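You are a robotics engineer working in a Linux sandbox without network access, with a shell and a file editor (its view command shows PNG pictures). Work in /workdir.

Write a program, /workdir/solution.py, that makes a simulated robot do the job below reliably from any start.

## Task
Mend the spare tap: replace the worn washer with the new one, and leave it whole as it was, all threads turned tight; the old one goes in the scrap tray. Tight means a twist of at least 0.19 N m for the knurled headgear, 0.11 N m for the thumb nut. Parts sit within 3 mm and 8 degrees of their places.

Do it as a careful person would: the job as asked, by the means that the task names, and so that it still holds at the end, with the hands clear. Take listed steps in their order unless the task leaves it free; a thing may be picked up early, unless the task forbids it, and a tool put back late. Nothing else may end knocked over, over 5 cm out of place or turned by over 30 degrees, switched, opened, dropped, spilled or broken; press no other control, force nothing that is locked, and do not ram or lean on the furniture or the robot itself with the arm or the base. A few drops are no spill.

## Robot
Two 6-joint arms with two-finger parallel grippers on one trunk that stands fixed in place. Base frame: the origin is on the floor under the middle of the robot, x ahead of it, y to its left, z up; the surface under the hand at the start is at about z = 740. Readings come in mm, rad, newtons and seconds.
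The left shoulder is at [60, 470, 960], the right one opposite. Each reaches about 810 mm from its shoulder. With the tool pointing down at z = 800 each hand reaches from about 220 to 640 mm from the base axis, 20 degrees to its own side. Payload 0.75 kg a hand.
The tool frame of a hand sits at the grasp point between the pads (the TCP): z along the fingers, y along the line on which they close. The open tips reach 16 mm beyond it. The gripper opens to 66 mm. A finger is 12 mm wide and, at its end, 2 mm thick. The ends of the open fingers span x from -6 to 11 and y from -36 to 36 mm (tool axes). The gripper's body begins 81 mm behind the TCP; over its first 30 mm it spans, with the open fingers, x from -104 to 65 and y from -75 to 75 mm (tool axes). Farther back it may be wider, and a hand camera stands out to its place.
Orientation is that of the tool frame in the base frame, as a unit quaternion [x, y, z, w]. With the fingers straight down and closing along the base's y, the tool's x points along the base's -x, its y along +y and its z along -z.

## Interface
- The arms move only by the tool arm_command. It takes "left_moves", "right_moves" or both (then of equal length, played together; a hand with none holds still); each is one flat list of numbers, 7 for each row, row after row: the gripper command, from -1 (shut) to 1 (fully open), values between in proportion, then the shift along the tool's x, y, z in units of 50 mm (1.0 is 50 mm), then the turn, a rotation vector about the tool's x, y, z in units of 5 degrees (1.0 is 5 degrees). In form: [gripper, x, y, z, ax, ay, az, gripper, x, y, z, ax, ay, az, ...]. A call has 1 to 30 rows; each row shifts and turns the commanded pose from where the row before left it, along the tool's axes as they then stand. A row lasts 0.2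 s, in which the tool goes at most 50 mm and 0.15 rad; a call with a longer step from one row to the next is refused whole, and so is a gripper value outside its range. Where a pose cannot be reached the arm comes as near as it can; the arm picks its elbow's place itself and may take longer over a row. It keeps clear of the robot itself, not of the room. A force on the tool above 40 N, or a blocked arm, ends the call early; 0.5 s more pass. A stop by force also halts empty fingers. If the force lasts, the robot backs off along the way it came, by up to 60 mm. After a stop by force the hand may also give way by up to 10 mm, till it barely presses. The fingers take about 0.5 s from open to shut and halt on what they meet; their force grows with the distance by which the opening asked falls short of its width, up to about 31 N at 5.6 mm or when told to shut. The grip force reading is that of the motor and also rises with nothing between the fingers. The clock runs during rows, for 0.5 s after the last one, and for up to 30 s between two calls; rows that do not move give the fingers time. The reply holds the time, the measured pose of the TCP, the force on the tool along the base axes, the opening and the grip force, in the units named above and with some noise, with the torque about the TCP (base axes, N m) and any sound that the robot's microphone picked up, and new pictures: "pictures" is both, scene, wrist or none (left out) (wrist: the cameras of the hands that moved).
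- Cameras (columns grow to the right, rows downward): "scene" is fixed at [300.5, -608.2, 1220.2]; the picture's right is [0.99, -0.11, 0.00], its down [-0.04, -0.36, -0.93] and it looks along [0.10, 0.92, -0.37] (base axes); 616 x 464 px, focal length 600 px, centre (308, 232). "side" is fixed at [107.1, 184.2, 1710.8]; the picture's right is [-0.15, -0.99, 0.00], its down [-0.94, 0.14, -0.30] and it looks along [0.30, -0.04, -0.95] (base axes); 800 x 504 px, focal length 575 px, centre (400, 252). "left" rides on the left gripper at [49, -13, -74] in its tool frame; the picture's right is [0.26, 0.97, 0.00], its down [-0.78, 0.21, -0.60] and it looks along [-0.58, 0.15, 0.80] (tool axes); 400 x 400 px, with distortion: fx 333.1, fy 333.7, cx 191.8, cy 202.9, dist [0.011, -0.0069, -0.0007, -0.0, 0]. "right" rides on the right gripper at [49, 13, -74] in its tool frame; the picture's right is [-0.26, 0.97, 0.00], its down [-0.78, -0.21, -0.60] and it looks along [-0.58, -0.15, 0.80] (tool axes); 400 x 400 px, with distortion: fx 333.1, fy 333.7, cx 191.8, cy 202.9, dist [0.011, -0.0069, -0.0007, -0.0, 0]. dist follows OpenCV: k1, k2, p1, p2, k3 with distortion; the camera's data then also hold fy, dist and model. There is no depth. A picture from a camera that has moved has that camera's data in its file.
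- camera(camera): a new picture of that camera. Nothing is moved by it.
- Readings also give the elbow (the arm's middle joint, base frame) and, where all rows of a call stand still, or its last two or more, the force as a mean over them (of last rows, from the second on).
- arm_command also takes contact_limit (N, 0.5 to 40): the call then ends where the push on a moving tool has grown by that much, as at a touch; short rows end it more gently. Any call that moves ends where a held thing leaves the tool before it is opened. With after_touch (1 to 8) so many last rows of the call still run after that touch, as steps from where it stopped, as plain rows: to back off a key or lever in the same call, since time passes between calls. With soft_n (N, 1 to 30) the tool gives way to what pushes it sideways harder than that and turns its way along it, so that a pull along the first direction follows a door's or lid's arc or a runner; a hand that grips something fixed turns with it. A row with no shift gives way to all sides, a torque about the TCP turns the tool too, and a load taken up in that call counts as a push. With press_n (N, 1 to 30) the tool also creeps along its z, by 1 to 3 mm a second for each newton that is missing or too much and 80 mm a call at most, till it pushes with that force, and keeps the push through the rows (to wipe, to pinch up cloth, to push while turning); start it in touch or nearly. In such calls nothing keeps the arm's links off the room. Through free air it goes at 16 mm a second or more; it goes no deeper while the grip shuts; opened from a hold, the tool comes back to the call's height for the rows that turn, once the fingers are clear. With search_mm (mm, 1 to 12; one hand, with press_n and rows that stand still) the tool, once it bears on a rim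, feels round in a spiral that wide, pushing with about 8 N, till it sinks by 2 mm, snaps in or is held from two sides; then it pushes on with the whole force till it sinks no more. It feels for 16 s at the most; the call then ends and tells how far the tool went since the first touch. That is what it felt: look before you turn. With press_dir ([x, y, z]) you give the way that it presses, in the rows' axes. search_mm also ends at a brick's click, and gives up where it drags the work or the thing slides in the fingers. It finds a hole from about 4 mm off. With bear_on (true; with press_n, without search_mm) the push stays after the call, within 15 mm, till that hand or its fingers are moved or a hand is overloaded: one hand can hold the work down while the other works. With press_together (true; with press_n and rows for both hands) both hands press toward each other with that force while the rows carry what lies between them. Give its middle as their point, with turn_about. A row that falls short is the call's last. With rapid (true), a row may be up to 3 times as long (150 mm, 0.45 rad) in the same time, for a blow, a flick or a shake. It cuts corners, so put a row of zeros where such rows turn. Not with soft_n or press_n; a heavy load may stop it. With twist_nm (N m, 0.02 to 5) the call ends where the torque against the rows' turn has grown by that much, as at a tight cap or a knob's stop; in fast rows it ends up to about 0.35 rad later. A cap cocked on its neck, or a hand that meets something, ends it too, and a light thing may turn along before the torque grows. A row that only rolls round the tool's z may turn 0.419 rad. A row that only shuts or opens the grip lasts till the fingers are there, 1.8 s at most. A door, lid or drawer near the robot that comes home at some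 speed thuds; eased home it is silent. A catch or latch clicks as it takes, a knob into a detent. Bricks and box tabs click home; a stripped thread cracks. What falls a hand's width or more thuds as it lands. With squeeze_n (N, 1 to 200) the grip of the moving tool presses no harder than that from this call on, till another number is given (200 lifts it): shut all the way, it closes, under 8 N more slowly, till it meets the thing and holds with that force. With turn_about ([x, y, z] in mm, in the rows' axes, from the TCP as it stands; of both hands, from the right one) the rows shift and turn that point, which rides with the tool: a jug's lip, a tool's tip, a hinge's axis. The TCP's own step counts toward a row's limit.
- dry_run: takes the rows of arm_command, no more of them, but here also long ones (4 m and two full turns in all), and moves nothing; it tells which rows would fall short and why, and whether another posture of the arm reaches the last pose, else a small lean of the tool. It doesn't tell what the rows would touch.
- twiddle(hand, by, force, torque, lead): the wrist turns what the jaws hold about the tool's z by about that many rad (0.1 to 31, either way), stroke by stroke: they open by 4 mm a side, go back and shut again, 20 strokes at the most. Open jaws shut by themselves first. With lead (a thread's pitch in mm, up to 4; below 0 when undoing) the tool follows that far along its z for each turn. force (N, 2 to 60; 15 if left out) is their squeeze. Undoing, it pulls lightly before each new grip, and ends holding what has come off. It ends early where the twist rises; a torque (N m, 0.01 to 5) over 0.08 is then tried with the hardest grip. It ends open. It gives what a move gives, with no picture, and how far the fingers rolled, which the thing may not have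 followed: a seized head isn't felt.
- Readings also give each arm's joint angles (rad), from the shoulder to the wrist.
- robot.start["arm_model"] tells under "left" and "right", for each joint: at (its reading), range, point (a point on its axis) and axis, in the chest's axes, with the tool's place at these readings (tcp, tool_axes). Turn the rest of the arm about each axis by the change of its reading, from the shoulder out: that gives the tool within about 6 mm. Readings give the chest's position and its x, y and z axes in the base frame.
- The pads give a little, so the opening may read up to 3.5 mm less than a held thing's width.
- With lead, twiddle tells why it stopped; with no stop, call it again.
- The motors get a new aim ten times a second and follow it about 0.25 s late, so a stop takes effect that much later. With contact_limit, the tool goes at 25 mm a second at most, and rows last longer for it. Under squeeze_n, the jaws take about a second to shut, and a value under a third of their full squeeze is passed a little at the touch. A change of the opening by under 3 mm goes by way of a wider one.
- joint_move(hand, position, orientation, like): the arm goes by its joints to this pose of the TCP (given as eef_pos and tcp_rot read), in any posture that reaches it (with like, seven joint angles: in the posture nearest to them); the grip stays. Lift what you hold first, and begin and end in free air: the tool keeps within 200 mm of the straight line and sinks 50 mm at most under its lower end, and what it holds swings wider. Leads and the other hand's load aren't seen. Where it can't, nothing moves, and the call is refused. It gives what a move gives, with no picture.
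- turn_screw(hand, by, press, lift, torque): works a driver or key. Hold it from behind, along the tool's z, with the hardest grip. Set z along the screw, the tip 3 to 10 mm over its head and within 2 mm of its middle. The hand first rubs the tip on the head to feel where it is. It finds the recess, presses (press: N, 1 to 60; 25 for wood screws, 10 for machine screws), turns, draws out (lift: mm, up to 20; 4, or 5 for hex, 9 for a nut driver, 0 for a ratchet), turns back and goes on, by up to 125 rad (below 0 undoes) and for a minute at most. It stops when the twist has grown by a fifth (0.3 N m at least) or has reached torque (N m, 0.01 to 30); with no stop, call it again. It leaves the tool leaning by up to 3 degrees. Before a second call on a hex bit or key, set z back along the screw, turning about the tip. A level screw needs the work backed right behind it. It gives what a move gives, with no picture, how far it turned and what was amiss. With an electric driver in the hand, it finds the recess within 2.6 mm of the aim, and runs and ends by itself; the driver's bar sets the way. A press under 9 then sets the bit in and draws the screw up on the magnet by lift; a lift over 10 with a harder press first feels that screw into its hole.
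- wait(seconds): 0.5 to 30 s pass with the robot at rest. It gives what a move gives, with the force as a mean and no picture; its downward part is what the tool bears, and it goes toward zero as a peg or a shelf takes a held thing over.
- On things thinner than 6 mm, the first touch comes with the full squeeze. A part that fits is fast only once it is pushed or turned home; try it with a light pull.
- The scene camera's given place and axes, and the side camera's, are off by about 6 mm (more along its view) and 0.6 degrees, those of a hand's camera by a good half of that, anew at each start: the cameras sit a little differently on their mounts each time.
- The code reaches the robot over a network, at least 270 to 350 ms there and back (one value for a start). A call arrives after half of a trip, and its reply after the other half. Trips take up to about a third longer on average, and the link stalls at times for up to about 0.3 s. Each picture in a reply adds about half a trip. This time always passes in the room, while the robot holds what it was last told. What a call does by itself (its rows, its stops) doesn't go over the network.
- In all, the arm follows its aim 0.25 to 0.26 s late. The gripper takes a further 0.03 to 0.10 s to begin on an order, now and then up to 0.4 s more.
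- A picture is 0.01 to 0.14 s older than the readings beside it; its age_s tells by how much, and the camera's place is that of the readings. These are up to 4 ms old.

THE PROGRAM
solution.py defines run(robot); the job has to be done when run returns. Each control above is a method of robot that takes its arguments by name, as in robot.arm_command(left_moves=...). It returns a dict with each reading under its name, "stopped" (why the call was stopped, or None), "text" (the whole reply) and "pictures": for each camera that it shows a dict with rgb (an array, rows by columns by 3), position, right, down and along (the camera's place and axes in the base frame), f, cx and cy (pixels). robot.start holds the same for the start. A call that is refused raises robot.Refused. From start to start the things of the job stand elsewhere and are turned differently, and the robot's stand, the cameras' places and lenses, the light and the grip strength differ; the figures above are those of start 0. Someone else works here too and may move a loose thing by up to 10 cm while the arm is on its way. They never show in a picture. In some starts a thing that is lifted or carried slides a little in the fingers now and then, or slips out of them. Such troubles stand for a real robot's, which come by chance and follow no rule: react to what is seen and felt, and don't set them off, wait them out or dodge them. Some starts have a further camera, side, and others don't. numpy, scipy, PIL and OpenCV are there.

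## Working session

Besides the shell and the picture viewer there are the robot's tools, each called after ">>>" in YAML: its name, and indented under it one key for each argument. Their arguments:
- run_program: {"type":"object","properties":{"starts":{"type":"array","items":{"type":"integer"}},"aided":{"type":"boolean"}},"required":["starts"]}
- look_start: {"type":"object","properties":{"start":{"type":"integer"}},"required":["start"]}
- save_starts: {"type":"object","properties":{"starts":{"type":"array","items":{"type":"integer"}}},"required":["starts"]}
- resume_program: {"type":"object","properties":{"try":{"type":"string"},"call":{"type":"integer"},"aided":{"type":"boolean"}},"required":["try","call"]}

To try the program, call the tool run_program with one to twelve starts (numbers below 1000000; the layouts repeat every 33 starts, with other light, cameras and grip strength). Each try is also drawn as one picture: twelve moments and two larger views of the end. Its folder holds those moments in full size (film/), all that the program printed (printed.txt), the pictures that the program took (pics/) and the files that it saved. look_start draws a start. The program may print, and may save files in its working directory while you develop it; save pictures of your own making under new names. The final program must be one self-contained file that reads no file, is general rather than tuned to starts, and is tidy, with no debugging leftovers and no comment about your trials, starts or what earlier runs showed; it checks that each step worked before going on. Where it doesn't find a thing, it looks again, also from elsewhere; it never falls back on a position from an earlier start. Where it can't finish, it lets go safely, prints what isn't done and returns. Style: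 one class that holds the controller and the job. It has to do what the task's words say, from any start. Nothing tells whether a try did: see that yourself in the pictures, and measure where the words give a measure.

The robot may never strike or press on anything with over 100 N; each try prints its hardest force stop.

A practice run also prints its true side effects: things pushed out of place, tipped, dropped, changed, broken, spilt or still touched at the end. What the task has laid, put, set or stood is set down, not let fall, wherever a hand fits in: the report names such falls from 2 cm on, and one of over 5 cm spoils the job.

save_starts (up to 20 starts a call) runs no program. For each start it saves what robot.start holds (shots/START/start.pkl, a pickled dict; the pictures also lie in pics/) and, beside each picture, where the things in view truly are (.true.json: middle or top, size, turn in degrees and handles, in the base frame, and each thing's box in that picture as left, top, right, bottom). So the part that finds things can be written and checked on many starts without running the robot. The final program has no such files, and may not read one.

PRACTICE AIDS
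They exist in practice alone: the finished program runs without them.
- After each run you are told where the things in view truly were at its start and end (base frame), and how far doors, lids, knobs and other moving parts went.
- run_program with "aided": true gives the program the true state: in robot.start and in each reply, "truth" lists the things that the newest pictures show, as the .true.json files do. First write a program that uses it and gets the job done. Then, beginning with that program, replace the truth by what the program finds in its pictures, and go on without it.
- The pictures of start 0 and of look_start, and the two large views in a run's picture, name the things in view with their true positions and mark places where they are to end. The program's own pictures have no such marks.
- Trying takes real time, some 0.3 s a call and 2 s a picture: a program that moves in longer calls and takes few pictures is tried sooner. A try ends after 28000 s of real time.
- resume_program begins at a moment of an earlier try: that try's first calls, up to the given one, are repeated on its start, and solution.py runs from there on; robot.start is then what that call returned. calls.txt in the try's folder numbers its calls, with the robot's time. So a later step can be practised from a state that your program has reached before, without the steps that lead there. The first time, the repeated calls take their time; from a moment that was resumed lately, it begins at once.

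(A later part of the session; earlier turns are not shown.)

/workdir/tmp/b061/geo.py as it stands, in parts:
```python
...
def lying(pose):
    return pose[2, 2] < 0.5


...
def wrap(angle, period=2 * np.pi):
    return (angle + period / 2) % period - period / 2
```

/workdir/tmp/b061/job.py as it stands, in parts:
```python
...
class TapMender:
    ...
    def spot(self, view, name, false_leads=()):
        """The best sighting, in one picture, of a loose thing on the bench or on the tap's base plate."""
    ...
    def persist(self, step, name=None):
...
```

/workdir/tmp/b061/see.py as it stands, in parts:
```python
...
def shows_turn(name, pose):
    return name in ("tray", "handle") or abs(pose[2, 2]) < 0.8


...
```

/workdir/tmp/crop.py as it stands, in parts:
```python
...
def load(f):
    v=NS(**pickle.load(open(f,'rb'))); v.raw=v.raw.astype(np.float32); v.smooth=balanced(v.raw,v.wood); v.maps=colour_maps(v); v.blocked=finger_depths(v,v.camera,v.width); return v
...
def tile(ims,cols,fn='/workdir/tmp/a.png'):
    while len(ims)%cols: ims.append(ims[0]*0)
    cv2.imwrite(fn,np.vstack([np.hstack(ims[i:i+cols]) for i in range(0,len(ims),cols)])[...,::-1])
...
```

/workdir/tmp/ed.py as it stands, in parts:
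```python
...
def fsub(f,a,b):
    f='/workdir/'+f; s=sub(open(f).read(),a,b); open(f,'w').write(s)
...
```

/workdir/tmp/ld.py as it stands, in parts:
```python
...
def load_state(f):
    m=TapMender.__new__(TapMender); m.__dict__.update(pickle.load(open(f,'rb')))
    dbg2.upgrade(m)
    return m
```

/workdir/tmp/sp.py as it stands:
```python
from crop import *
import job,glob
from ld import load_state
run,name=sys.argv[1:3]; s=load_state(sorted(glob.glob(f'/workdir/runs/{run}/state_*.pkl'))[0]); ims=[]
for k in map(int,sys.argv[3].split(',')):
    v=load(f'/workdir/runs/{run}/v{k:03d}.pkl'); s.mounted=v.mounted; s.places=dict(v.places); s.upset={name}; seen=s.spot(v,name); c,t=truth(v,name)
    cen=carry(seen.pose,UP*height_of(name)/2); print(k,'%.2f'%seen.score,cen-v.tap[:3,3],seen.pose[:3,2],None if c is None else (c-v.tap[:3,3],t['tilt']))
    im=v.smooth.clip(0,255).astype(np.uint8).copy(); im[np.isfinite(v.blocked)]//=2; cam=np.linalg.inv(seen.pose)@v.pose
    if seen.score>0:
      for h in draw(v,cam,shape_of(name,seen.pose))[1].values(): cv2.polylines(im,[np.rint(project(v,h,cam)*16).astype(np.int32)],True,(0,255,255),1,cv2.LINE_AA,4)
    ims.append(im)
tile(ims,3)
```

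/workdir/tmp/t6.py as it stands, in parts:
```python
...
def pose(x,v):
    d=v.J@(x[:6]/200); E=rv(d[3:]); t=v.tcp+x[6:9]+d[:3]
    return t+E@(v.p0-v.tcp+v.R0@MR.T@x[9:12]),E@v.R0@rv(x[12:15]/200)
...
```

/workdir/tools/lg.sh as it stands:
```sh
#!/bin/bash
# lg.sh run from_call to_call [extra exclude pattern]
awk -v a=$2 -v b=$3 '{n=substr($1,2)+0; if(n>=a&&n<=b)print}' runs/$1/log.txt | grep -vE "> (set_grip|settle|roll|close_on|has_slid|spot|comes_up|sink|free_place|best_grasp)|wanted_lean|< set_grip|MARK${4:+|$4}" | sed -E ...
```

View /workdir/tmp/a.png

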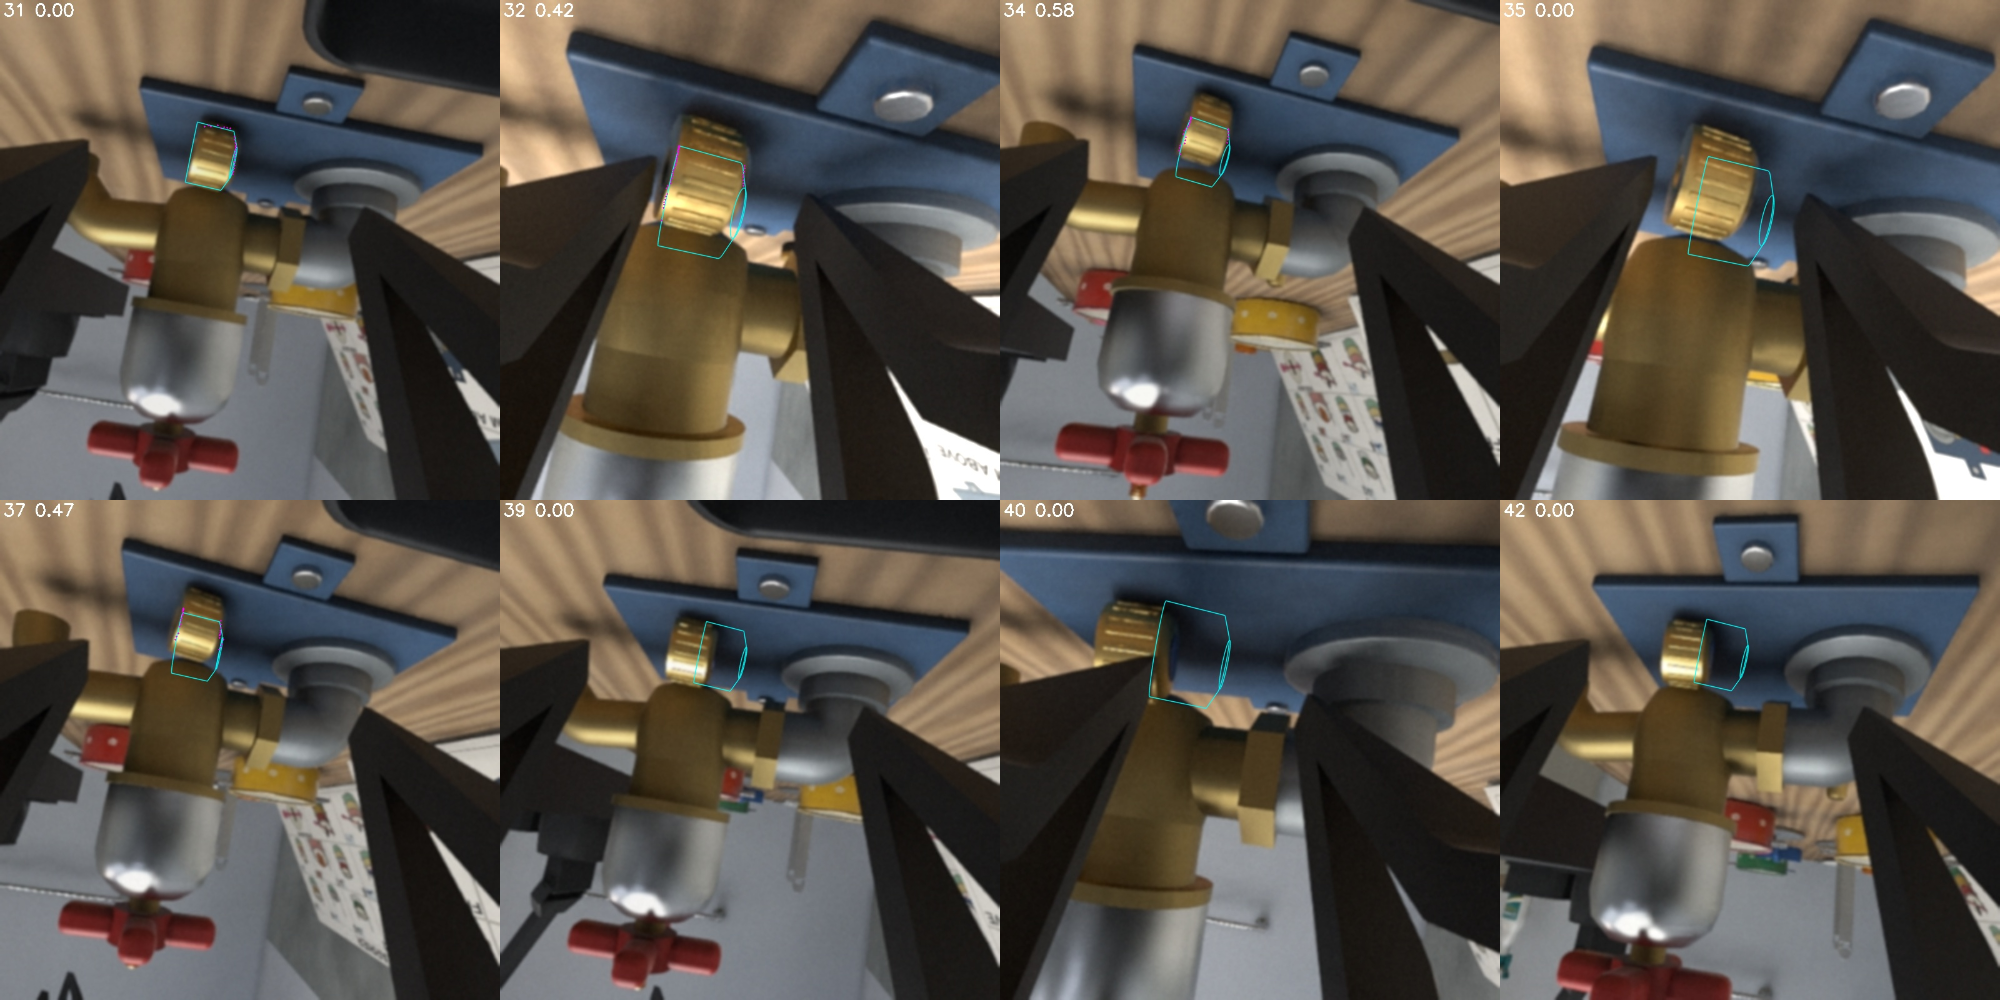

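```bash
cd /workdir/tmp && cat crop.py ld.py ed.py && cat > q1.py <<'E'
from crop import *
import job,glob
from ld import load_state
run='061_start110'; name='nut'; s=load_state(sorted(glob.glob(f'/workdir/runs/{run}/state_*.pkl'))[0]); ims=[]
for k in (23,31,32,34,37,39):
    v=load(f'/workdir/runs/{run}/v{k:03d}.pkl'); s.mounted=v.mounted; s.places=dict(v.places); s.upset={name}; seen=s.spot(v,name)
    im=v.smooth.clip(0,255).astype(np.uint8).copy(); im[np.isfinite(v.blocked)]//=2
    b=np.dstack([v.maps['brass']*255,v.maps['wood']*255,v.maps['blue']*255]).astype(np.uint8)
    ims+= [im,b]
tile(ims,4)
E
python q1.py
```

```text
import sys,glob,pickle,cv2,numpy as np
sys.path.insert(0,'/workdir/dev'); sys.path.insert(0,'/workdir/tmp')
from see import *
from types import SimpleNamespace as NS
TN={'nut':'thumb nut','handle':'cross handle','bell':'bell cover','headgear':'knurled headgear','worn washer':'worn washer','new washer':'new washer','tray':'scrap tray'}
def load(f):
    v=NS(**pickle.load(open(f,'rb'))); v.raw=v.raw.astype(np.float32); v.smooth=balanced(v.raw,v.wood); v.maps=colour_maps(v); v.blocked=finger_depths(v,v.camera,v.width); return v
def truth(v,name):
    """true centre in the controller's frame"""
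    t=[t for t in v.tr if t['name']==TN[name]]
    if not t: return None,None
    t=t[0]; sh=np.array([60,470,0]); b=lambda p:np.arctan2(p[1]-sh[1],p[0]-sh[0]); a=b(v.tap[:3,3])-b(v.true_tap)
    return turn(UP*a)@(np.array(t['centre'])-v.true_tap)+v.tap[:3,3],t
def after(run,name):
    for l in open(f'/workdir/runs/{run}/log.txt'):
        if 'DROPPED '+name in l: return int(l.split()[-1])
def sweep0(run):
    for l in open(f'/workdir/runs/{run}/log.txt'):
        if 'SWEEP' in l: return int(l.split()[-1])
def tile(ims,cols,fn='/workdir/tmp/a.png'):
    while len(ims)%cols: ims.append(ims[0]*0)
    cv2.imwrite(fn,np.vstack([np.hstack(ims[i:i+cols]) for i in range(0,len(ims),cols)])[...,::-1])
if __name__=='__main__':
    name=sys.argv[1]; ims=[]; N=int(sys.argv[2])
    for run in sys.argv[3:]:
        row=[]
        for k in list(range(after(run,name),after(run,name)+4))+list(range(sweep0(run),sweep0(run)+10)):
            try: v=load(f'/workdir/runs/{run}/v{k:03d}.pkl')
            except FileNotFoundError: continue
            c,t=truth(v,name)
            if c is None: continue
            p=project(v,c)
            if not inside(v,p) or np.isfinite(sample(v.blocked,p[None],0))[0]: continue
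            s=45*333/depth_of(c,v.pose); M=np.array([[80/s,0,80-p[0]*80/s],[0,80/s,80-p[1]*80/s]])
            im=cv2.warpAffine(v.smooth,M,(160,160),flags=cv2.INTER_CUBIC).clip(0,255).astype(np.uint8)
            cv2.putText(im,f'{run[9:]}:{k} t{t["tilt"]}',(2,12),0,0.4,(255,255,0),1); row.append(im)
        ims+=(row+[np.zeros((160,160,3),np.uint8)]*N)[:N]
    tile(ims,N)
import sys,pickle; sys.path[:0]=['/workdir/dev','/workdir/tools']
from vw import *
from job import *
import dbg2
def load_state(f):
    m=TapMender.__new__(TapMender); m.__dict__.update(pickle.load(open(f,'rb')))
    dbg2.upgrade(m)
    return m
def sub(s,a,b,n=1):
    assert s.count(a)>=1,a
    assert n!=1 or s.count(a)==1,a
    return s.replace(a,b)
def cut(s,a,b,new):
    assert s.count(a)==1,a
    i=s.index(a); j=s.index(b,i); return s[:i]+new+s[j:]
def fsub(f,a,b):
    f='/workdir/'+f; s=sub(open(f).read(),a,b); open(f,'w').write(s)
def fcut(f,a,b,new):
    f='/workdir/'+f; s=cut(open(f).read(),a,b,new); open(f,'w').write(s)
```

View /workdir/tmp/a.png

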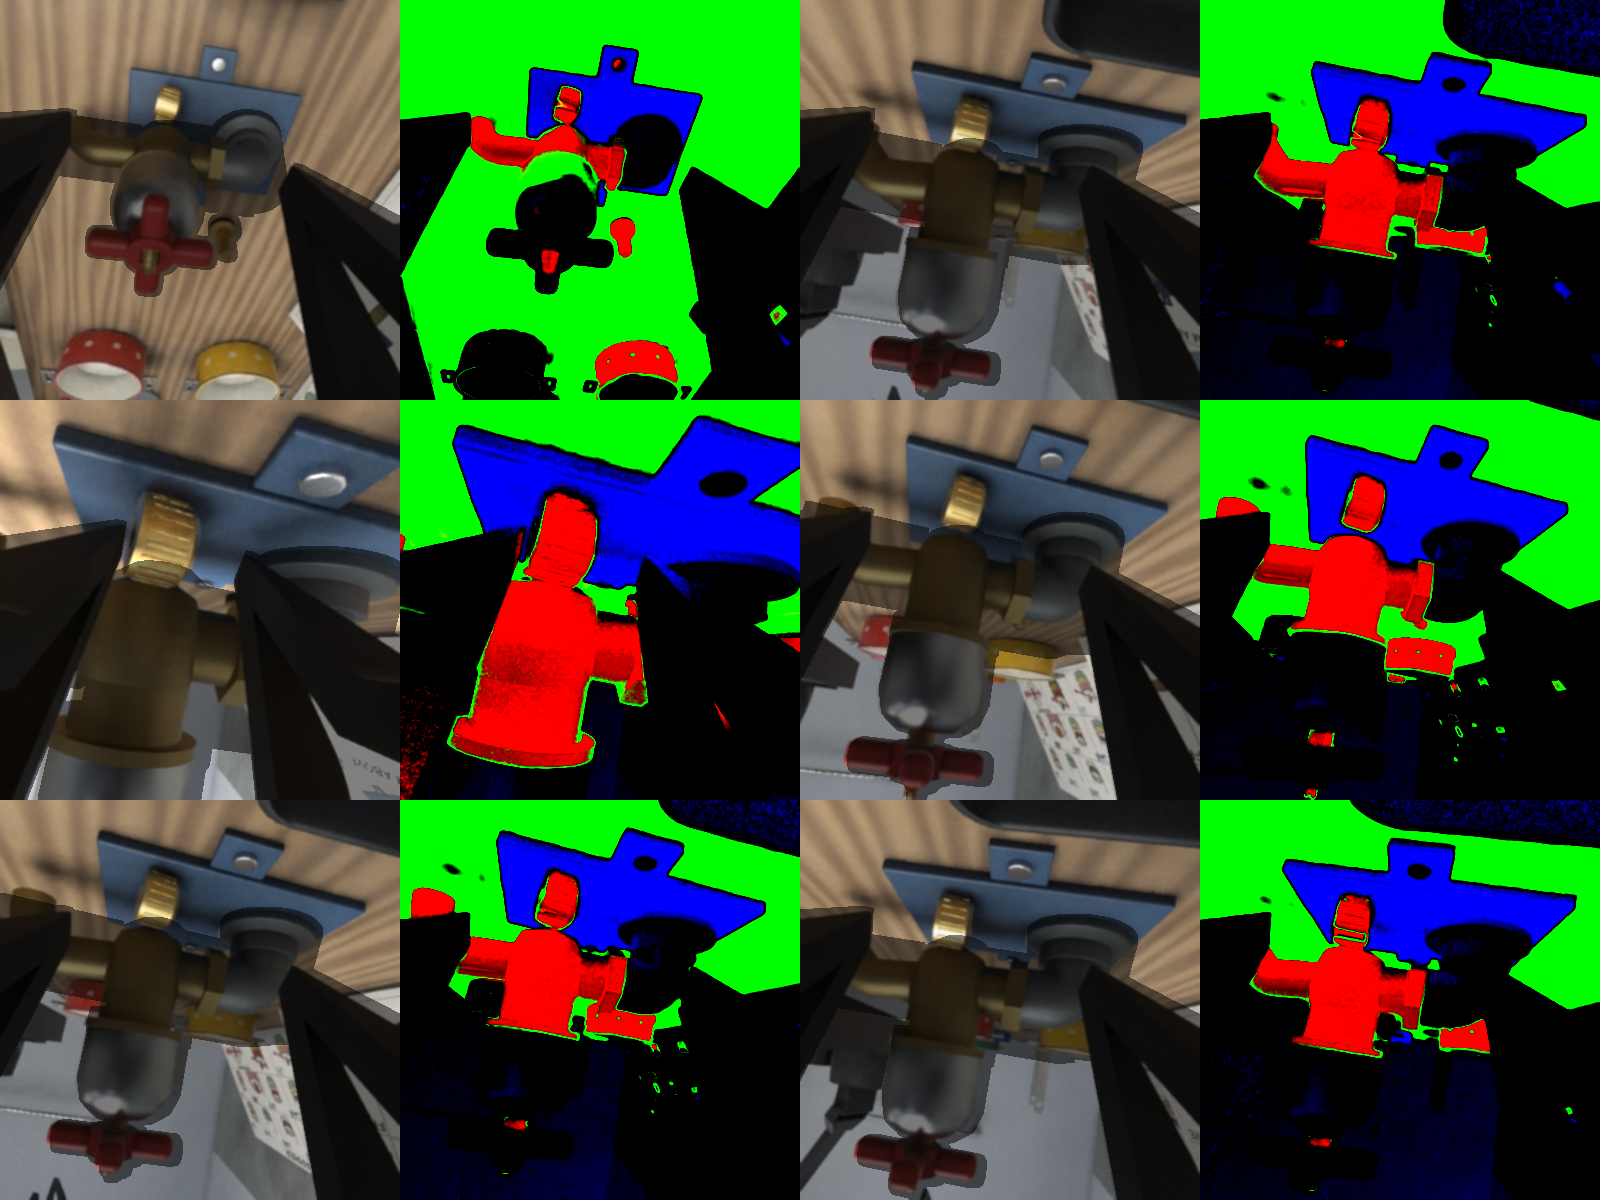

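```bash
cd /workdir/tmp && cat > e4.py <<'E'
from ed import *
fsub('dev/see.py','''if name == shape[0][0] or area.sum() > 12]''','''if name == shape[0][0] or cv2.erode(area.astype(np.uint8), np.ones((5, 5))).any()]''')
fsub('dev/job.py','''        near = abs(change[:3]).max() < 10 and abs(wrap(change[5], np.pi / 2)) * shows_turn(name, seen.pose) < 0.3
''','''        spin = wrap(change[5], 2 * np.pi if lying(seen.pose) else np.pi / 2) * shows_turn(name, seen.pose)
        near = abs(change[:3]).max() < 10 and abs(spin) < 0.3 and abs(seen.pose[2, 2] - self.places[name][2, 2]) < 0.1
''')
E
python e4.py && python sp.py 061_start110 nut 17,18,19,22,23,24,26,27,31,34,37,39
```

```text
17 0.51 [-1.67 26.77 16.4 ] [-1.   -0.07 -0.  ] (array([-1.55, 27.97, 18.  ]), 90)
18 0.44 [-0.22 27.6  16.4 ] [ 0.98 -0.22 -0.  ] (array([-1.55, 27.97, 18.  ]), 90)
19 0.59 [ 5.01 26.36 16.4 ] [-0.39 -0.92 -0.  ] (array([-1.55, 27.97, 18.  ]), 90)
22 0.53 [-1.18 32.26 16.4 ] [ 0.86 -0.51  0.  ] (array([-1.55, 27.97, 18.  ]), 90)
23 0.67 [-1.44 27.37 16.4 ] [ 0.99 -0.13  0.  ] (array([-1.55, 27.97, 18.  ]), 90)
24 0.57 [-0.62 24.49 16.4 ] [ 0.53 -0.85 -0.  ] (array([-1.55, 27.97, 18.  ]), 90)
26 0.66 [ 2.35 23.24 16.4 ] [-0.89 -0.46 -0.  ] (array([-1.55, 27.97, 18.  ]), 90)
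27 0.49 [ 2.32 24.99 13.25] [-0. -0. -1.] (array([-1.55, 27.97, 18.  ]), 90)
31 0.71 [-8.81 30.08 16.4 ] [-0.84  0.54  0.  ] (array([-1.55, 27.97, 18.  ]), 90)
34 0.73 [-5.75 29.24 16.4 ] [-0.99  0.13  0.  ] (array([-1.57, 28.97, 17.  ]), 90)
37 0.69 [-7.06 29.89 16.4 ] [-0.97  0.23  0.  ] (array([-1.57, 28.97, 17.  ]), 90)
39 0.66 [-3.83 28.67 16.4 ] [-0.94  0.34  0.  ] (array([ 1.49, 26.03, 17.  ]), 90)
```

View /workdir/tmp/a.png

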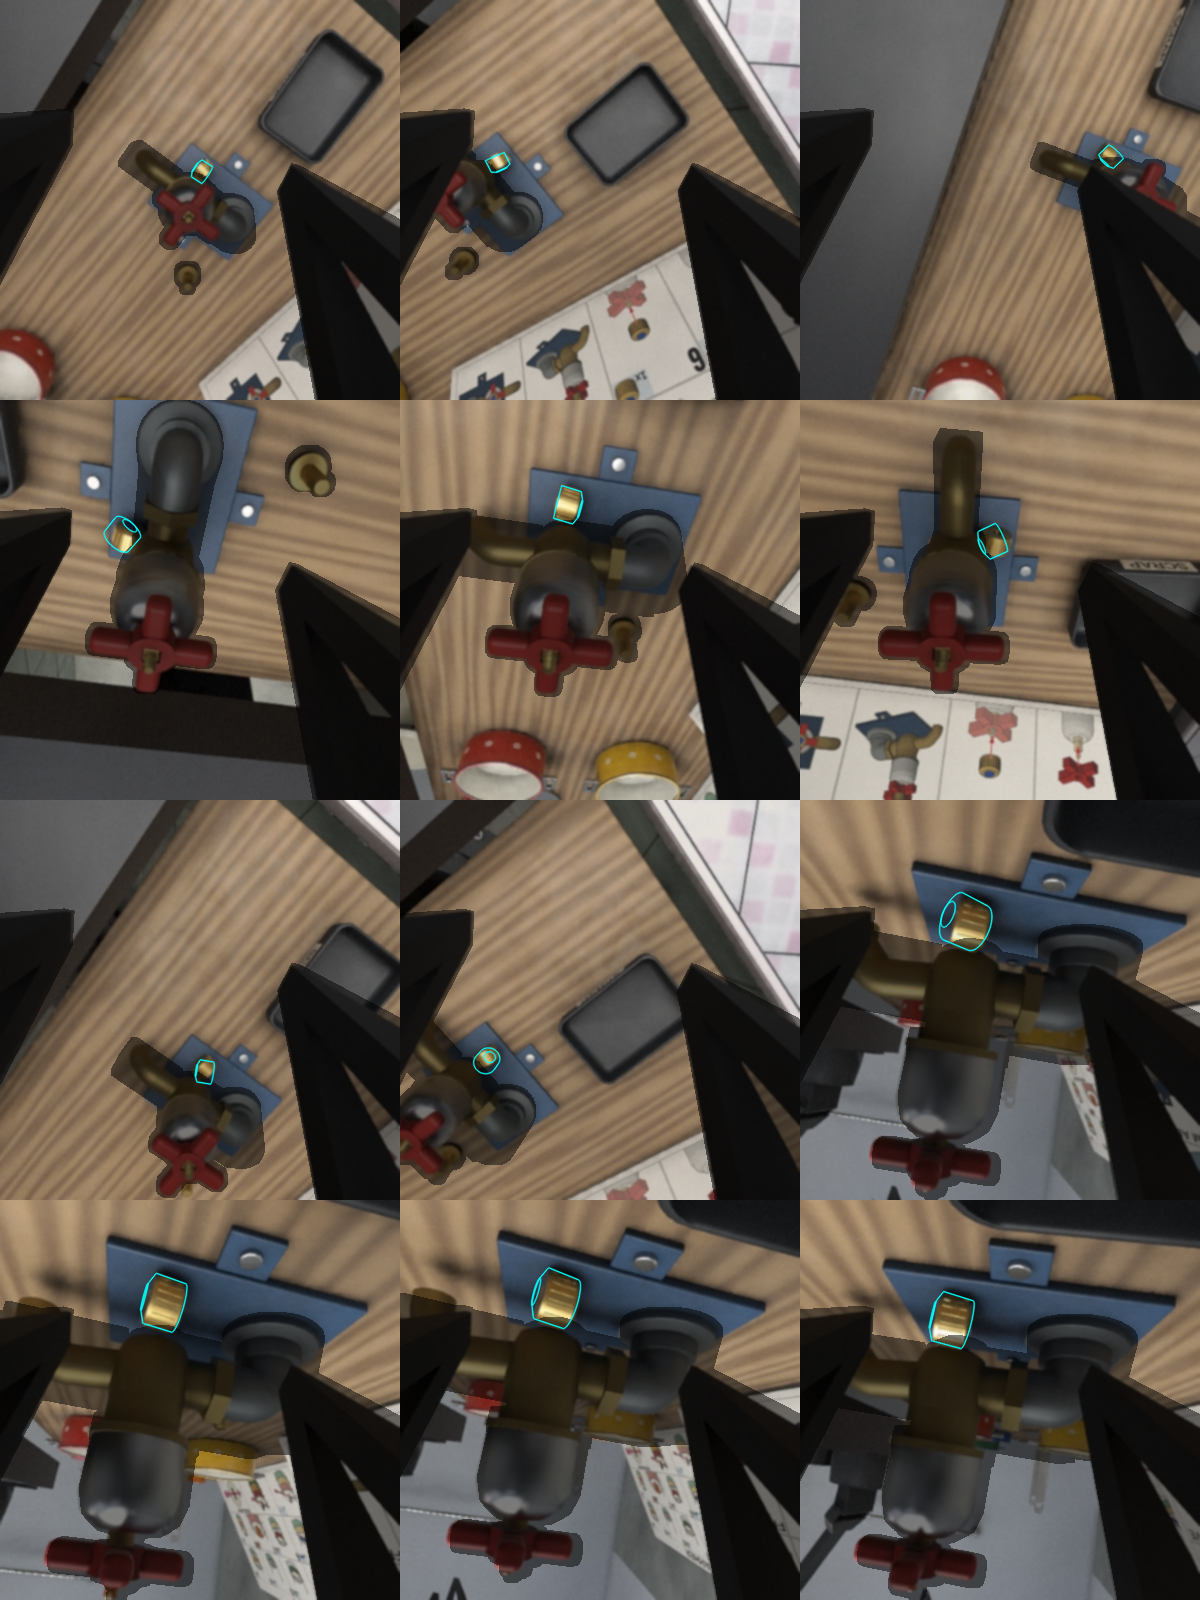

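>>> resume_program:
  try: "054_start110"
  call: 85
  aided: true

```text
start 110: the program ran to its end; ended at 352 s after 61 calls; force stops 0; side effects: none; picture: runs/062_start110/film.png
truly, at the start (base frame, mm): new washer middle [401.0, 10.0, 759.0], turned -33.0 degrees; bell cover middle [336.0, 100.0, 838.0], turned -90.0 degrees; cross handle middle [336.0, 100.0, 870.0], turned -90.0 degrees; thumb nut middle [336.0, 100.0, 885.0], turned -90.0 degrees; scrap top [391.0, 265.0, 744.0], turned -88.0 degrees; red tin middle [291.0, -235.0, 763.0], turned 0.0 degrees; scrap tray middle [391.0, 265.0, 753.0], turned -88.0 degrees; yellow tin middle [471.0, -235.0, 763.0], turned 0.0 degrees; tap leaflet middle [629.0, 86.0, 873.0], turned -97.0 degrees
truly, at the end (base frame, mm): new washer middle [401.0, 10.0, 759.0], turned -33.0 degrees; bell cover middle [336.0, 99.0, 838.0], turned -90.0 degrees; cross handle middle [336.0, 100.0, 870.0], turned -90.0 degrees; thumb nut middle [290.0, 238.0, 752.0], turned -1.0 degrees; scrap top [391.0, 265.0, 744.0], turned -88.0 degrees; scrap tray middle [391.0, 265.0, 753.0], turned -88.0 degrees; long spoon middle [234.0, -451.0, 757.0], turned -90.0 degrees; spoon rest middle [234.0, -448.0, 748.0], turned -90.0 degrees; rice rack middle [331.0, -375.0, 755.0], turned -90.0 degrees; tap leaflet middle [629.0, 86.0, 873.0], turned -97.0 degrees; divider middle [341.0, -541.0, 755.0], turned -30.0 degrees; red tin middle [291.0, -235.0, 763.0], turned 0.0 degrees; tiffin frame middle [446.0, -450.0, 820.0], turned -90.0 degrees; yellow tin middle [471.0, -235.0, 763.0], turned 0.0 degrees
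OK
calls 94 looks 35
```

>>> resume_program:
  try: "054_start103"
  call: 288
  aided: true

```text
start 103: the program ran to its end; ended at 1056 s after 187 calls; force stops 0; side effects: none; picture: runs/063_start103/film.png
truly, at the start (base frame, mm): new washer middle [339.0, 35.0, 759.0], turned 17.0 degrees; bell cover middle [386.0, 150.0, 838.0], turned -90.0 degrees; cross handle middle [386.0, 150.0, 870.0], turned -90.0 degrees; thumb nut middle [386.0, 150.0, 885.0], turned -90.0 degrees; scrap top [441.0, 315.0, 744.0], turned -88.0 degrees; red tin middle [341.0, -185.0, 763.0], turned 0.0 degrees; scrap tray middle [441.0, 315.0, 753.0], turned -88.0 degrees; yellow tin middle [521.0, -185.0, 763.0], turned 0.0 degrees; tap leaflet middle [645.0, 119.0, 873.0], turned -99.0 degrees; rice rack middle [381.0, -325.0, 755.0], turned -90.0 degrees
truly, at the end (base frame, mm): bell cover middle [339.0, 341.0, 760.0], turned -70.0 degrees; cross handle middle [334.0, 252.0, 762.0], turned -69.0 degrees; knurled headgear middle [386.0, 150.0, 848.0], turned 167.0 degrees; thumb nut middle [332.0, 255.0, 748.0], turned 5.0 degrees; worn washer middle [441.0, 315.0, 763.0], turned -68.0 degrees; scrap top [441.0, 315.0, 744.0], turned -88.0 degrees; scrap tray middle [441.0, 315.0, 753.0], turned -88.0 degrees; tap leaflet middle [645.0, 119.0, 873.0], turned -99.0 degrees; long spoon middle [284.0, -401.0, 757.0], turned -90.0 degrees; spoon rest middle [284.0, -398.0, 748.0], turned -90.0 degrees; divider middle [391.0, -491.0, 755.0], turned -30.0 degrees; red tin middle [341.0, -185.0, 763.0], turned 0.0 degrees; rice rack middle [381.0, -325.0, 755.0], turned -90.0 degrees; yellow tin middle [521.0, -185.0, 763.0], turned 0.0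 degrees; tiffin frame middle [496.0, -400.0, 820.0], turned -90.0 degrees
Setback: the headgear needs a better grip.
Setback: the headgear needs a better grip.
Setback: the headgear needs a better grip.
OK
calls 455 looks 63
```

```bash
cd /workdir && python - <<'E'
import sys; sys.path.insert(0,'tmp')
from ed import *
fsub('dev/rec.py',"""        e.persist(getattr(e,step),name); print('OK')
""","""        e.persist(getattr(e,step),name); print('OK')
        if n=='110':
            for f,m in (('take_off','handle'),('put_on','handle'),('put_on','nut')):
                count[0]=0; k0=e.k; e.persist(getattr(e,f),m); print('OK',f,m)
""")
E
tools/lg.sh 063_start103 0 1000 "· trim|· move|look|spot" | head -70
```

```text
268 > put_on headgear
268 > fetch headgear
268 > approach headgear
269 > search headgear
271 < best_grasp <[-26.07 -142.81 30.52] y-60 l[-4.45 7.55]> 
274 > stayed headgear view35
274 refit 35 {pose=<[-34.32 -126.71 25.58] y-59 l[27.99 -46.85]> score=0.95}
274 < stayed True 
274 < approach <[-397.02 -155.9 -725.06] y0 l[56.6 0.]> 
280 refit 36 {pose=<[-34.31 -126.09 25.58] y-59 l[27.96 -46.88]> score=0.97}
283 < close_on in_hand [16.67 -0.04 6.11] tilt [-56.65 -0.03] part <[-34.31 -126.09 25.58] y-59 l[27.96 -46.88]> w 37.0 
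284 refit 37 {pose=<[-34.2 -126.18 25.59] y-59 l[27.84 -46.95]> score=0.97}
286 X put_on the headgear needs a better grip
287 > recover headgear
287 > back_off
289 > put_on headgear
289 > set_aside
289 > stand_on_bench
289 < free_place (array([315., 100., 740.]), np.float64(-1.7529751349491205)) 
292 > stand [315. 100. 740.] -1.75
294 > let_down [315. 100. 740.] -1.75
299 < sink 2.40 
301 > fetch headgear
301 > approach headgear
302 < best_grasp <[-70.18 -56.94 22.] y-100 l[0. 0.]> 
306 > stayed headgear view42
306 refit 42 {pose=<[-70.09 -56.45 0.] y-101 l[0. 0.]> score=0.00}
306 < stayed False 
306 < best_grasp <[-69.42 -87.05 29.18] y74 l[9.15 31.73]> 
311 > stayed headgear view43
311 refit 43 {pose=<[-64.69 -71.83 25.58] y-105 l[-14.44 -52.63]> score=0.79}
311 < stayed True 
311 < approach <[-396.75 -155.9 -721.47] y-180 l[54.65 0.]> 
316 refit 44 {pose=<[-64.56 -71.3 25.58] y-106 l[-14.74 -52.55]> score=0.72}
317 < close_on in_hand [-13.96 -0.08 15.24] tilt [54.63 0.28] part <[-64.56 -71.3 25.58] y-106 l[-14.74 -52.55]> w 36.8 
318 refit 45 {pose=<[-64.03 -71.69 25.58] y-106 l[-14.84 -52.52]> score=0.71}
320 X put_on the headgear needs a better grip
321 > recover headgear
321 > back_off
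323 > put_on headgear
323 > set_aside
323 > stand_on_bench
323 < free_place (array([275., 50., 740.]), np.float64(3.090861951968498)) 
326 > stand [275. 50. 740.] 3.09
328 > let_down [275. 50. 740.] 3.09
335 < sink 6.28 
337 > fetch headgear
337 > approach headgear
338 < best_grasp <[-111.33 -106.12 22.] y-153 l[0. 0.]> 
342 > stayed headgear view50
342 refit 50 {pose=<[-110.88 -105.89 0.] y-3 l[0. 0.]> score=0.00}
342 < stayed False 
342 < best_grasp <[-85.53 -107.63 27.56] y-3 l[-39.74 2.12]> 
347 > stayed headgear view51
347 refit 51 {pose=<[-108.62 -107.86 25.58] y-3 l[54.49 -3.1]> score=0.91}
347 < stayed True 
347 < approach <[-395.81 -155.9 -719.12] y0 l[51.37 0.]> 
353 refit 52 {pose=<[-108.55 -107.34 25.58] y-3 l[54.49 -3.05]> score=0.91}
357 < close_on in_hand [14.74 -0.63 16.77] tilt [-51.35 0.05] part <[-108.55 -107.34 25.58] y-3 l[54.49 -3.05]> w 37.0 
358 refit 53 {pose=<[-108.72 -107. 25.58] y-3 l[54.49 -3.09]> score=0.92}
360 X put_on the headgear needs a better grip
361 > recover headgear
361 > back_off
363 > put_on headgear
363 > set_aside
363 > stand_on_bench
363 < free_place (array([295., 15., 740.]), np.float64(-2.9268810465322233)) 
366 > stand [295. 15. 740.] -2.93
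368 > let_down [295. 15. 740.] -2.93
372 < sink 1.88 
```

>>> resume_program:
  try: "054_start110"
  call: 85
  aided: true

```text
start 110: the program ran to its end; ended at 844 s after 280 calls; force stops 0; side effects: none; picture: runs/064_start110/film.png
truly, at the start (base frame, mm): new washer middle [401.0, 10.0, 759.0], turned -33.0 degrees; bell cover middle [336.0, 100.0, 838.0], turned -90.0 degrees; cross handle middle [336.0, 100.0, 870.0], turned -90.0 degrees; thumb nut middle [336.0, 100.0, 885.0], turned -90.0 degrees; scrap top [391.0, 265.0, 744.0], turned -88.0 degrees; red tin middle [291.0, -235.0, 763.0], turned 0.0 degrees; scrap tray middle [391.0, 265.0, 753.0], turned -88.0 degrees; yellow tin middle [471.0, -235.0, 763.0], turned 0.0 degrees; tap leaflet middle [629.0, 86.0, 873.0], turned -97.0 degrees
truly, at the end (base frame, mm): new washer middle [401.0, 10.0, 759.0], turned -33.0 degrees; bell cover middle [336.0, 99.0, 838.0], turned -90.0 degrees; cross handle middle [336.0, 100.0, 870.0], turned -89.0 degrees; thumb nut middle [336.0, 100.0, 885.0], turned 129.0 degrees; scrap top [391.0, 265.0, 744.0], turned -88.0 degrees; scrap tray middle [391.0, 265.0, 753.0], turned -88.0 degrees; tap leaflet middle [629.0, 86.0, 873.0], turned -97.0 degrees; long spoon middle [234.0, -451.0, 757.0], turned -90.0 degrees; spoon rest middle [234.0, -448.0, 748.0], turned -90.0 degrees; rice rack middle [331.0, -375.0, 755.0], turned -90.0 degrees; divider middle [341.0, -541.0, 755.0], turned -30.0 degrees; red tin middle [291.0, -235.0, 763.0], turned 0.0 degrees; tiffin frame middle [446.0, -450.0, 820.0], turned -90.0 degrees; yellow tin middle [471.0, -235.0, 763.0], turned 0.0 degrees
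OK
Setback: the nut is not where it was seen.
Setback: the nut had left its place.
OK take_off handle
OK put_on handle
OK put_on nut
calls 313 looks 67
```

>>> resume_program:
  try: "056_start23"
  call: 142
  aided: true

```text
start 23: the program ran to its end; ended at 514 s after 62 calls; force stops 0; side effects: none; picture: runs/065_start23/film.png
truly, at the start (base frame, mm): new washer middle [329.0, 55.0, 759.0], turned 132.0 degrees; bell cover middle [336.0, 150.0, 838.0], turned -90.0 degrees; cross handle middle [336.0, 150.0, 870.0], turned -90.0 degrees; thumb nut middle [336.0, 150.0, 885.0], turned -90.0 degrees; scrap top [391.0, 315.0, 744.0], turned -88.0 degrees; tiffin frame middle [446.0, -400.0, 820.0], turned -90.0 degrees; divider middle [341.0, -491.0, 755.0], turned -30.0 degrees; sauce cup middle [511.0, -525.0, 754.0], turned -90.0 degrees; long spoon middle [234.0, -401.0, 757.0], turned -90.0 degrees; rice rack middle [331.0, -325.0, 755.0], turned -90.0 degrees; spoon rest middle [234.0, -398.0, 748.0], turned -90.0 degrees; tiffin leaflet middle [685.0, -400.0, 873.0], turned -90.0 degrees; scrap tray middle [391.0, 315.0, 753.0], turned -88.0 degrees; yellow tin middle [471.0, -185.0, 763.0], turned 0.0 degrees; red tin middle [291.0, -185.0, 763.0], turned 0.0 degrees
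truly, at the end (base frame, mm): new washer middle [329.0, 55.0, 759.0], turned 132.0 degrees; bell cover middle [375.0, 13.0, 765.0], turned 118.0 degrees; cross handle middle [280.0, 8.0, 746.0], turned -91.0 degrees; knurled headgear middle [336.0, 150.0, 848.0], turned -90.0 degrees; thumb nut middle [302.0, 83.0, 748.0], turned 151.0 degrees; scrap top [391.0, 315.0, 744.0], turned -88.0 degrees; red tin middle [291.0, -185.0, 763.0], turned 0.0 degrees; long spoon middle [234.0, -401.0, 757.0], turned -90.0 degrees; yellow tin middle [471.0, -185.0, 763.0], turned 0.0 degrees; spoon rest middle [234.0, -398.0, 748.0], turned -90.0 degrees; divider middle [341.0, -491.0, 755.0], turned -30.0 degrees; rice rack middle [331.0, -325.0, 755.0], turned -90.0 degrees; scrap tray middle [391.0, 315.0, 753.0], turned -88.0 degrees; tiffin frame middle [446.0, -400.0, 820.0], turned -90.0 degrees; tap leaflet middle [599.0, 142.0, 873.0], turned -84.0 degrees
Setback: the bell needs a better grip.
Setback: the arm was stopped on its way.
Setback: the arm was stopped on its way.
Setback: the arm was stopped on its way.
Setback: the arm was stopped on its way.
FAILED enough
calls 204 looks 46
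```

>>> resume_program:
  try: "056_start9"
  call: 138
  aided: true

```text
start 9: the program ran to its end; ended at 1145 s after 256 calls; force stops 0; side effects: none; picture: runs/066_start9/film.png
truly, at the start (base frame, mm): new washer middle [268.0, 58.0, 759.0], turned 90.0 degrees; bell cover middle [386.0, 150.0, 838.0], turned -90.0 degrees; cross handle middle [386.0, 150.0, 870.0], turned -90.0 degrees; thumb nut middle [386.0, 150.0, 885.0], turned -90.0 degrees; scrap top [441.0, 315.0, 744.0], turned -88.0 degrees; red tin middle [341.0, -185.0, 763.0], turned 0.0 degrees; scrap tray middle [441.0, 315.0, 753.0], turned -88.0 degrees; yellow tin middle [521.0, -185.0, 763.0], turned 0.0 degrees; rice rack middle [381.0, -325.0, 755.0], turned -90.0 degrees
truly, at the end (base frame, mm): new washer middle [268.0, 58.0, 759.0], turned 90.0 degrees; bell cover middle [371.0, 325.0, 765.0], turned 126.0 degrees; cross handle middle [351.0, 225.0, 746.0], turned -127.0 degrees; knurled headgear middle [386.0, 150.0, 848.0], turned -90.0 degrees; thumb nut middle [236.0, 168.0, 748.0], turned 4.0 degrees; scrap top [441.0, 315.0, 744.0], turned -88.0 degrees; scrap tray middle [441.0, 315.0, 753.0], turned -88.0 degrees; long spoon middle [284.0, -401.0, 757.0], turned -90.0 degrees; tap leaflet middle [681.0, 148.0, 873.0], turned -89.0 degrees; spoon rest middle [284.0, -398.0, 748.0], turned -90.0 degrees; divider middle [391.0, -491.0, 755.0], turned -30.0 degrees; rice rack middle [381.0, -325.0, 755.0], turned -90.0 degrees; tiffin frame middle [496.0, -400.0, 820.0], turned -90.0 degrees; red tin middle [341.0, -185.0, 763.0], turned 0.0 degrees
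Setback: the fingers missed the bell.
Setback: the bell needs a better grip.
Setback: the bell is not where it was seen.
FAILED enough
calls 394 looks 131
```

>>> resume_program:
  try: "056_start20"
  call: 93
  aided: true

```text
start 20: the program ran to its end; ended at 835 s after 227 calls; force stops 0; side effects: none; picture: runs/067_start20/film.png
truly, at the start (base frame, mm): new washer middle [358.0, -4.0, 759.0], turned -90.0 degrees; bell cover middle [336.0, 100.0, 838.0], turned -90.0 degrees; cross handle middle [336.0, 100.0, 870.0], turned -90.0 degrees; knurled headgear middle [336.0, 100.0, 848.0], turned -90.0 degrees; thumb nut middle [336.0, 100.0, 885.0], turned -90.0 degrees; scrap top [391.0, 265.0, 744.0], turned -88.0 degrees; red tin middle [291.0, -235.0, 763.0], turned 0.0 degrees; tap leaflet middle [603.0, 65.0, 873.0], turned -99.0 degrees; yellow tin middle [471.0, -235.0, 763.0], turned 0.0 degrees; scrap tray middle [391.0, 265.0, 753.0], turned -88.0 degrees
truly, at the end (base frame, mm): new washer middle [358.0, -4.0, 759.0], turned -90.0 degrees; bell cover middle [336.0, 100.0, 838.0], turned -90.0 degrees; cross handle middle [336.0, 100.0, 870.0], turned -90.0 degrees; knurled headgear middle [336.0, 100.0, 848.0], turned -90.0 degrees; thumb nut middle [336.0, 100.0, 885.0], turned 34.0 degrees; scrap top [391.0, 265.0, 744.0], turned -88.0 degrees; scrap tray middle [391.0, 265.0, 753.0], turned -88.0 degrees; tap leaflet middle [603.0, 65.0, 873.0], turned -99.0 degrees; long spoon middle [234.0, -451.0, 757.0], turned -90.0 degrees; spoon rest middle [234.0, -448.0, 748.0], turned -90.0 degrees; rice rack middle [331.0, -375.0, 755.0], turned -90.0 degrees; divider middle [341.0, -541.0, 755.0],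 turned -30.0 degrees; red tin middle [291.0, -235.0, 763.0], turned 0.0 degrees; tiffin frame middle [446.0, -450.0, 820.0], turned -90.0 degrees; yellow tin middle [471.0, -235.0, 763.0], turned 0.0 degrees
Setback: the nut is not where it was seen.
Setback: the nut is not where it was seen.
Setback: the nut needs a better grip.
Setback: the nut needs a better grip.
OK
calls 320 looks 65
```

>>> resume_program:
  try: "056_start29"
  call: 121
  aided: true

```text
start 29: the program ran to its end; ended at 695 s after 186 calls; force stops 0; side effects: none; picture: runs/068_start29/film.png
truly, at the start (base frame, mm): new washer middle [416.0, -70.0, 759.0], turned 84.0 degrees; bell cover middle [336.0, 100.0, 838.0], turned -90.0 degrees; cross handle middle [336.0, 100.0, 870.0], turned -90.0 degrees; thumb nut middle [336.0, 100.0, 885.0], turned -90.0 degrees; scrap top [391.0, 265.0, 744.0], turned -88.0 degrees; red tin middle [291.0, -235.0, 763.0], turned 0.0 degrees; scrap tray middle [391.0, 265.0, 753.0], turned -88.0 degrees; yellow tin middle [471.0, -235.0, 763.0], turned 0.0 degrees; tap leaflet middle [614.0, 103.0, 873.0], turned -95.0 degrees; rice rack middle [331.0, -375.0, 755.0], turned -90.0 degrees
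truly, at the end (base frame, mm): new washer middle [416.0, -70.0, 759.0], turned 84.0 degrees; bell cover middle [336.0, 100.0, 838.0], turned -90.0 degrees; cross handle middle [336.0, 100.0, 870.0], turned -89.0 degrees; knurled headgear middle [336.0, 100.0, 848.0], turned -90.0 degrees; thumb nut middle [294.0, -35.0, 748.0], turned 65.0 degrees; scrap top [399.0, 274.0, 744.0], turned -84.0 degrees; scrap tray middle [399.0, 274.0, 753.0], turned -84.0 degrees; tap leaflet middle [614.0, 103.0, 873.0], turned -95.0 degrees; long spoon middle [234.0, -451.0, 757.0], turned -90.0 degrees; spoon rest middle [234.0, -448.0, 748.0], turned -90.0 degrees; rice rack middle [331.0, -375.0, 755.0], turned -90.0 degrees; divider middle [341.0, -541.0, 755.0], turned -30.0 degrees; red tin middle [291.0, -235.0, 763.0], turned 0.0 degrees; tiffin frame middle [446.0, -450.0, 820.0], turned -90.0 degrees; yellow tin middle [471.0, -235.0, 763.0], turned 0.0 degrees
Setback: the handle needs a better grip.
Setback: the nut had left its place.
Setback: the handle needs a better grip.
OK
calls 307 looks 71
```

```bash
cd /workdir && tools/lg.sh 065_start23 0 1000 "· trim" | cut -c1-220 | tail -75; grep '!!' runs/065_start23/log.txt | cut -c1-420
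```

```text
169 move [0.14 -1.98 1.66] <[27.28 -139.05 66.9] y-145> j-1.26 F[-4.6 13.5 1.8] Mz -0.02 w 46.9
169 > let_down [380. 15. 740.] -2.53
170 move [-1.3 2.12 -0.83] <[28.76 -143.22 43.36] y-145> j-1.24 F[1.4 -3.2 1.3] Mz 0.05 w 46.9
171 move [-0.42 -0.39 1.57] <[27.86 -140.66 36.99] y-145> j-1.24 F[-5.4 12.6 2.4] Mz 0.0 w 46.9
172 move [-1.17 0.8 0.72] <[28.65 -141.87 34.35] y-145> j-1.23 F[2.2 -10.4 1.4] Mz 0.03 w 46.9
173 move [-1.26 0.8 -2.79] <[28.74 -141.87 34.36] y-145> j-1.22 F[-1.2 0.7 4.8] Mz 0.12 w 46.9
174 move [-1.19 0.77 -2.78] <[28.66 -141.83 34.35] y-145> j-1.22 F[-5.5 11.4 4.1] Mz -0.03 w 46.9
175 move [-1.28 0.69 -2.78] <[28.75 -141.74 34.36] y-145> j-1.23 F[-3.8 10. 4.2] Mz -0.01 w 46.9
176 move [-1.32 0.65 -2.69] <[28.81 -141.71 34.28] y-145> j-1.22 F[-0.2 0.4 3.7] Mz 0.07 w 46.9
176 < sink 2.69 
178 move [0.65 -3.34 11.12] <[27.06 -139.02 51.82] y-145> j-1.26 F[0.1 1.6 -1.4] Mz -0.01 w 65.7
178 > fetch bell
178 > approach bell
179 < best_grasp <[24.56 -143.35 20.] y155 l[0. 0.]> 
180 move [-0.49 -1.17 6.38] <[27.64 -138.14 167.58] y-145> j-1.43 F[-1.8 2.3 -1.9] Mz 0.05 w 65.7
181 move [0.55 2.34 6.57] <[37.67 -151.96 167.43] y155> j-2.71 F[9.4 -12.6 0.5] Mz 0.03 w 65.7
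182 move [1.37 1.1 -4.28] <[36.8 -150.72 89.28] y155> j-2.71 F[-3.3 5.2 1.] Mz 0.01 w 65.7
183 look 41 bell [45.3 -135.] z-11.0 y118.0 t132
183 > stayed bell view41
183 refit 41 {pose=<[26.38 -144.19 0.] y-145 l[0. 0.]> score=0.00}
183 < spot {pose=<[-147.61 -94.25 0.] y-0 l[-0. -0.]> score=0.67} 
183 < stayed False 
183 < best_grasp <[-144.54 -93.13 19.66] y-160 l[-26.93 -9.78]> 
184 move [0.04 -1.56 -2.51] <[36.73 -149.14 176.51] y155> j-2.71 F[-6.5 9.8 -2.9] Mz -0.09 w 65.7
185 move [0.75 -0.22 0.34] <[-102.6 -77.38 173.7] y-160> j-2.13 F[2. -1.9 -1.] Mz -0.03 w 65.7
186 move [-2.77 0.66 -1.1] <[-99.09 -78.18 69.58] y-160> j-2.27 F[3.9 -4.1 -1.1] Mz -0.03 w 65.7
187 look 42 bell [45.3 -135.] z-11.0 y118.0 t132
187 > stayed bell view42
187 refit 42 {pose=<[-147.61 -94.25 0.] y-0 l[-0. -0.]> score=0.00}
187 < spot {pose=<[-149.35 -151.61 0.] y-0 l[-0. 0.]> score=0.78} 
187 < stayed False 
187 < best_grasp <[-144.65 -154.06 18.71] y-28 l[-17.38 9.06]> 
188 move [-0.58 0.34 -0.28] <[-98.53 -78.47 174.29] y-159> j-2.13 F[1.8 -2.5 -0.8] Mz 0.1 w 65.7
190 move [0.9 -1.75 -1.41] <[-138.33 -156.09 175.4] y-28> j0.60 F[-5.7 11.5 -0.7] Mz 0.0 w 65.7
191 !! arm_command {'left hand out of reach, approached as far as the arm can': "row 5 (row 5: the arm would meet the robot's body; short by 10.0 mm a
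191 X approach the arm was stopped on its way
191 X fetch the arm was stopped on its way
191 X put_on the arm was stopped on its way
192 look 43 bell [45.3 -135.] z-11.0 y118.0 t132
192 > recover bell
192 > back_off
193 move [-1.13 -0.65 24.63] <[-137.2 -156.88 149.31] y-28> j0.60 F[3.6 -7.5 -1.4] Mz -0.04 w 65.7
193 > put_on bell
193 > fetch bell
193 > approach bell
194 < best_grasp <[-144.65 -154.06 18.71] y-28 l[-17.38 9.06]> 
195 !! arm_command {'left hand out of reach, approached as far as the arm can': "row 4 (row 4: the arm would meet the robot's body; short by 21.0 mm a
195 X approach the arm was stopped on its way
195 X fetch the arm was stopped on its way
195 X put_on the arm was stopped on its way
196 look 44 bell [45.3 -135.] z-11.0 y118.0 t132
196 > recover bell
196 > back_off
197 move [0.41 -1.95 21.52] <[-138.6 -154.17 152.42] y-27> j0.61 F[-0.4 2.1 -1.4] Mz 0.06 w 65.7
197 > put_on bell
197 > fetch bell
197 > approach bell
198 < best_grasp <[-144.65 -154.06 18.71] y-28 l[-17.38 9.06]> 
199 !! arm_command {'left hand out of reach, approached as far as the arm can': "row 4 (row 4: the arm would meet the robot's body; short by 8.0 mm an
199 X approach the arm was stopped on its way
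199 X fetch the arm was stopped on its way
199 X put_on the arm was stopped on its way
200 look 45 bell [45.3 -135.] z-11.0 y118.0 t132
200 > recover bell
200 > back_off
201 move [0.04 -2.57 17.32] <[-140.71 -151.52 156.64] y-28> j0.60 F[-2.1 6.1 -2.4] Mz 0.02 w 65.7
201 > put_on bell
201 > fetch bell
201 > approach bell
202 < best_grasp <[-144.65 -154.06 18.71] y-28 l[-17.38 9.06]> 
203 !! arm_command {'left hand out of reach, approached as far as the arm can': "row 4 (row 4: the arm would meet the robot's body; short by 10.0 mm a
203 X approach the arm was stopped on its way
203 X fetch the arm was stopped on its way
203 X put_on the arm was stopped on its way
204 look 46 bell [45.3 -135.] z-11.0 y118.0 t132
[191 494s]        !! arm_command {'left hand out of reach, approached as far as the arm can': "row 5 (row 5: the arm would meet the robot's body; short by 10.0 mm and 0.0 rad)"}
[195 501s]        !! arm_command {'left hand out of reach, approached as far as the arm can': "row 4 (row 4: the arm would meet the robot's body; short by 21.0 mm and 0.017 rad)"}
[199 507s]        !! arm_command {'left hand out of reach, approached as far as the arm can': "row 4 (row 4: the arm would meet the robot's body; short by 8.0 mm and 0.0 rad)"}
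[203 513s]        !! arm_command {'left hand out of reach, approached as far as the arm can': "row 4 (row 4: the arm would meet the robot's body; short by 10.0 mm and 0.0 rad)"}
```

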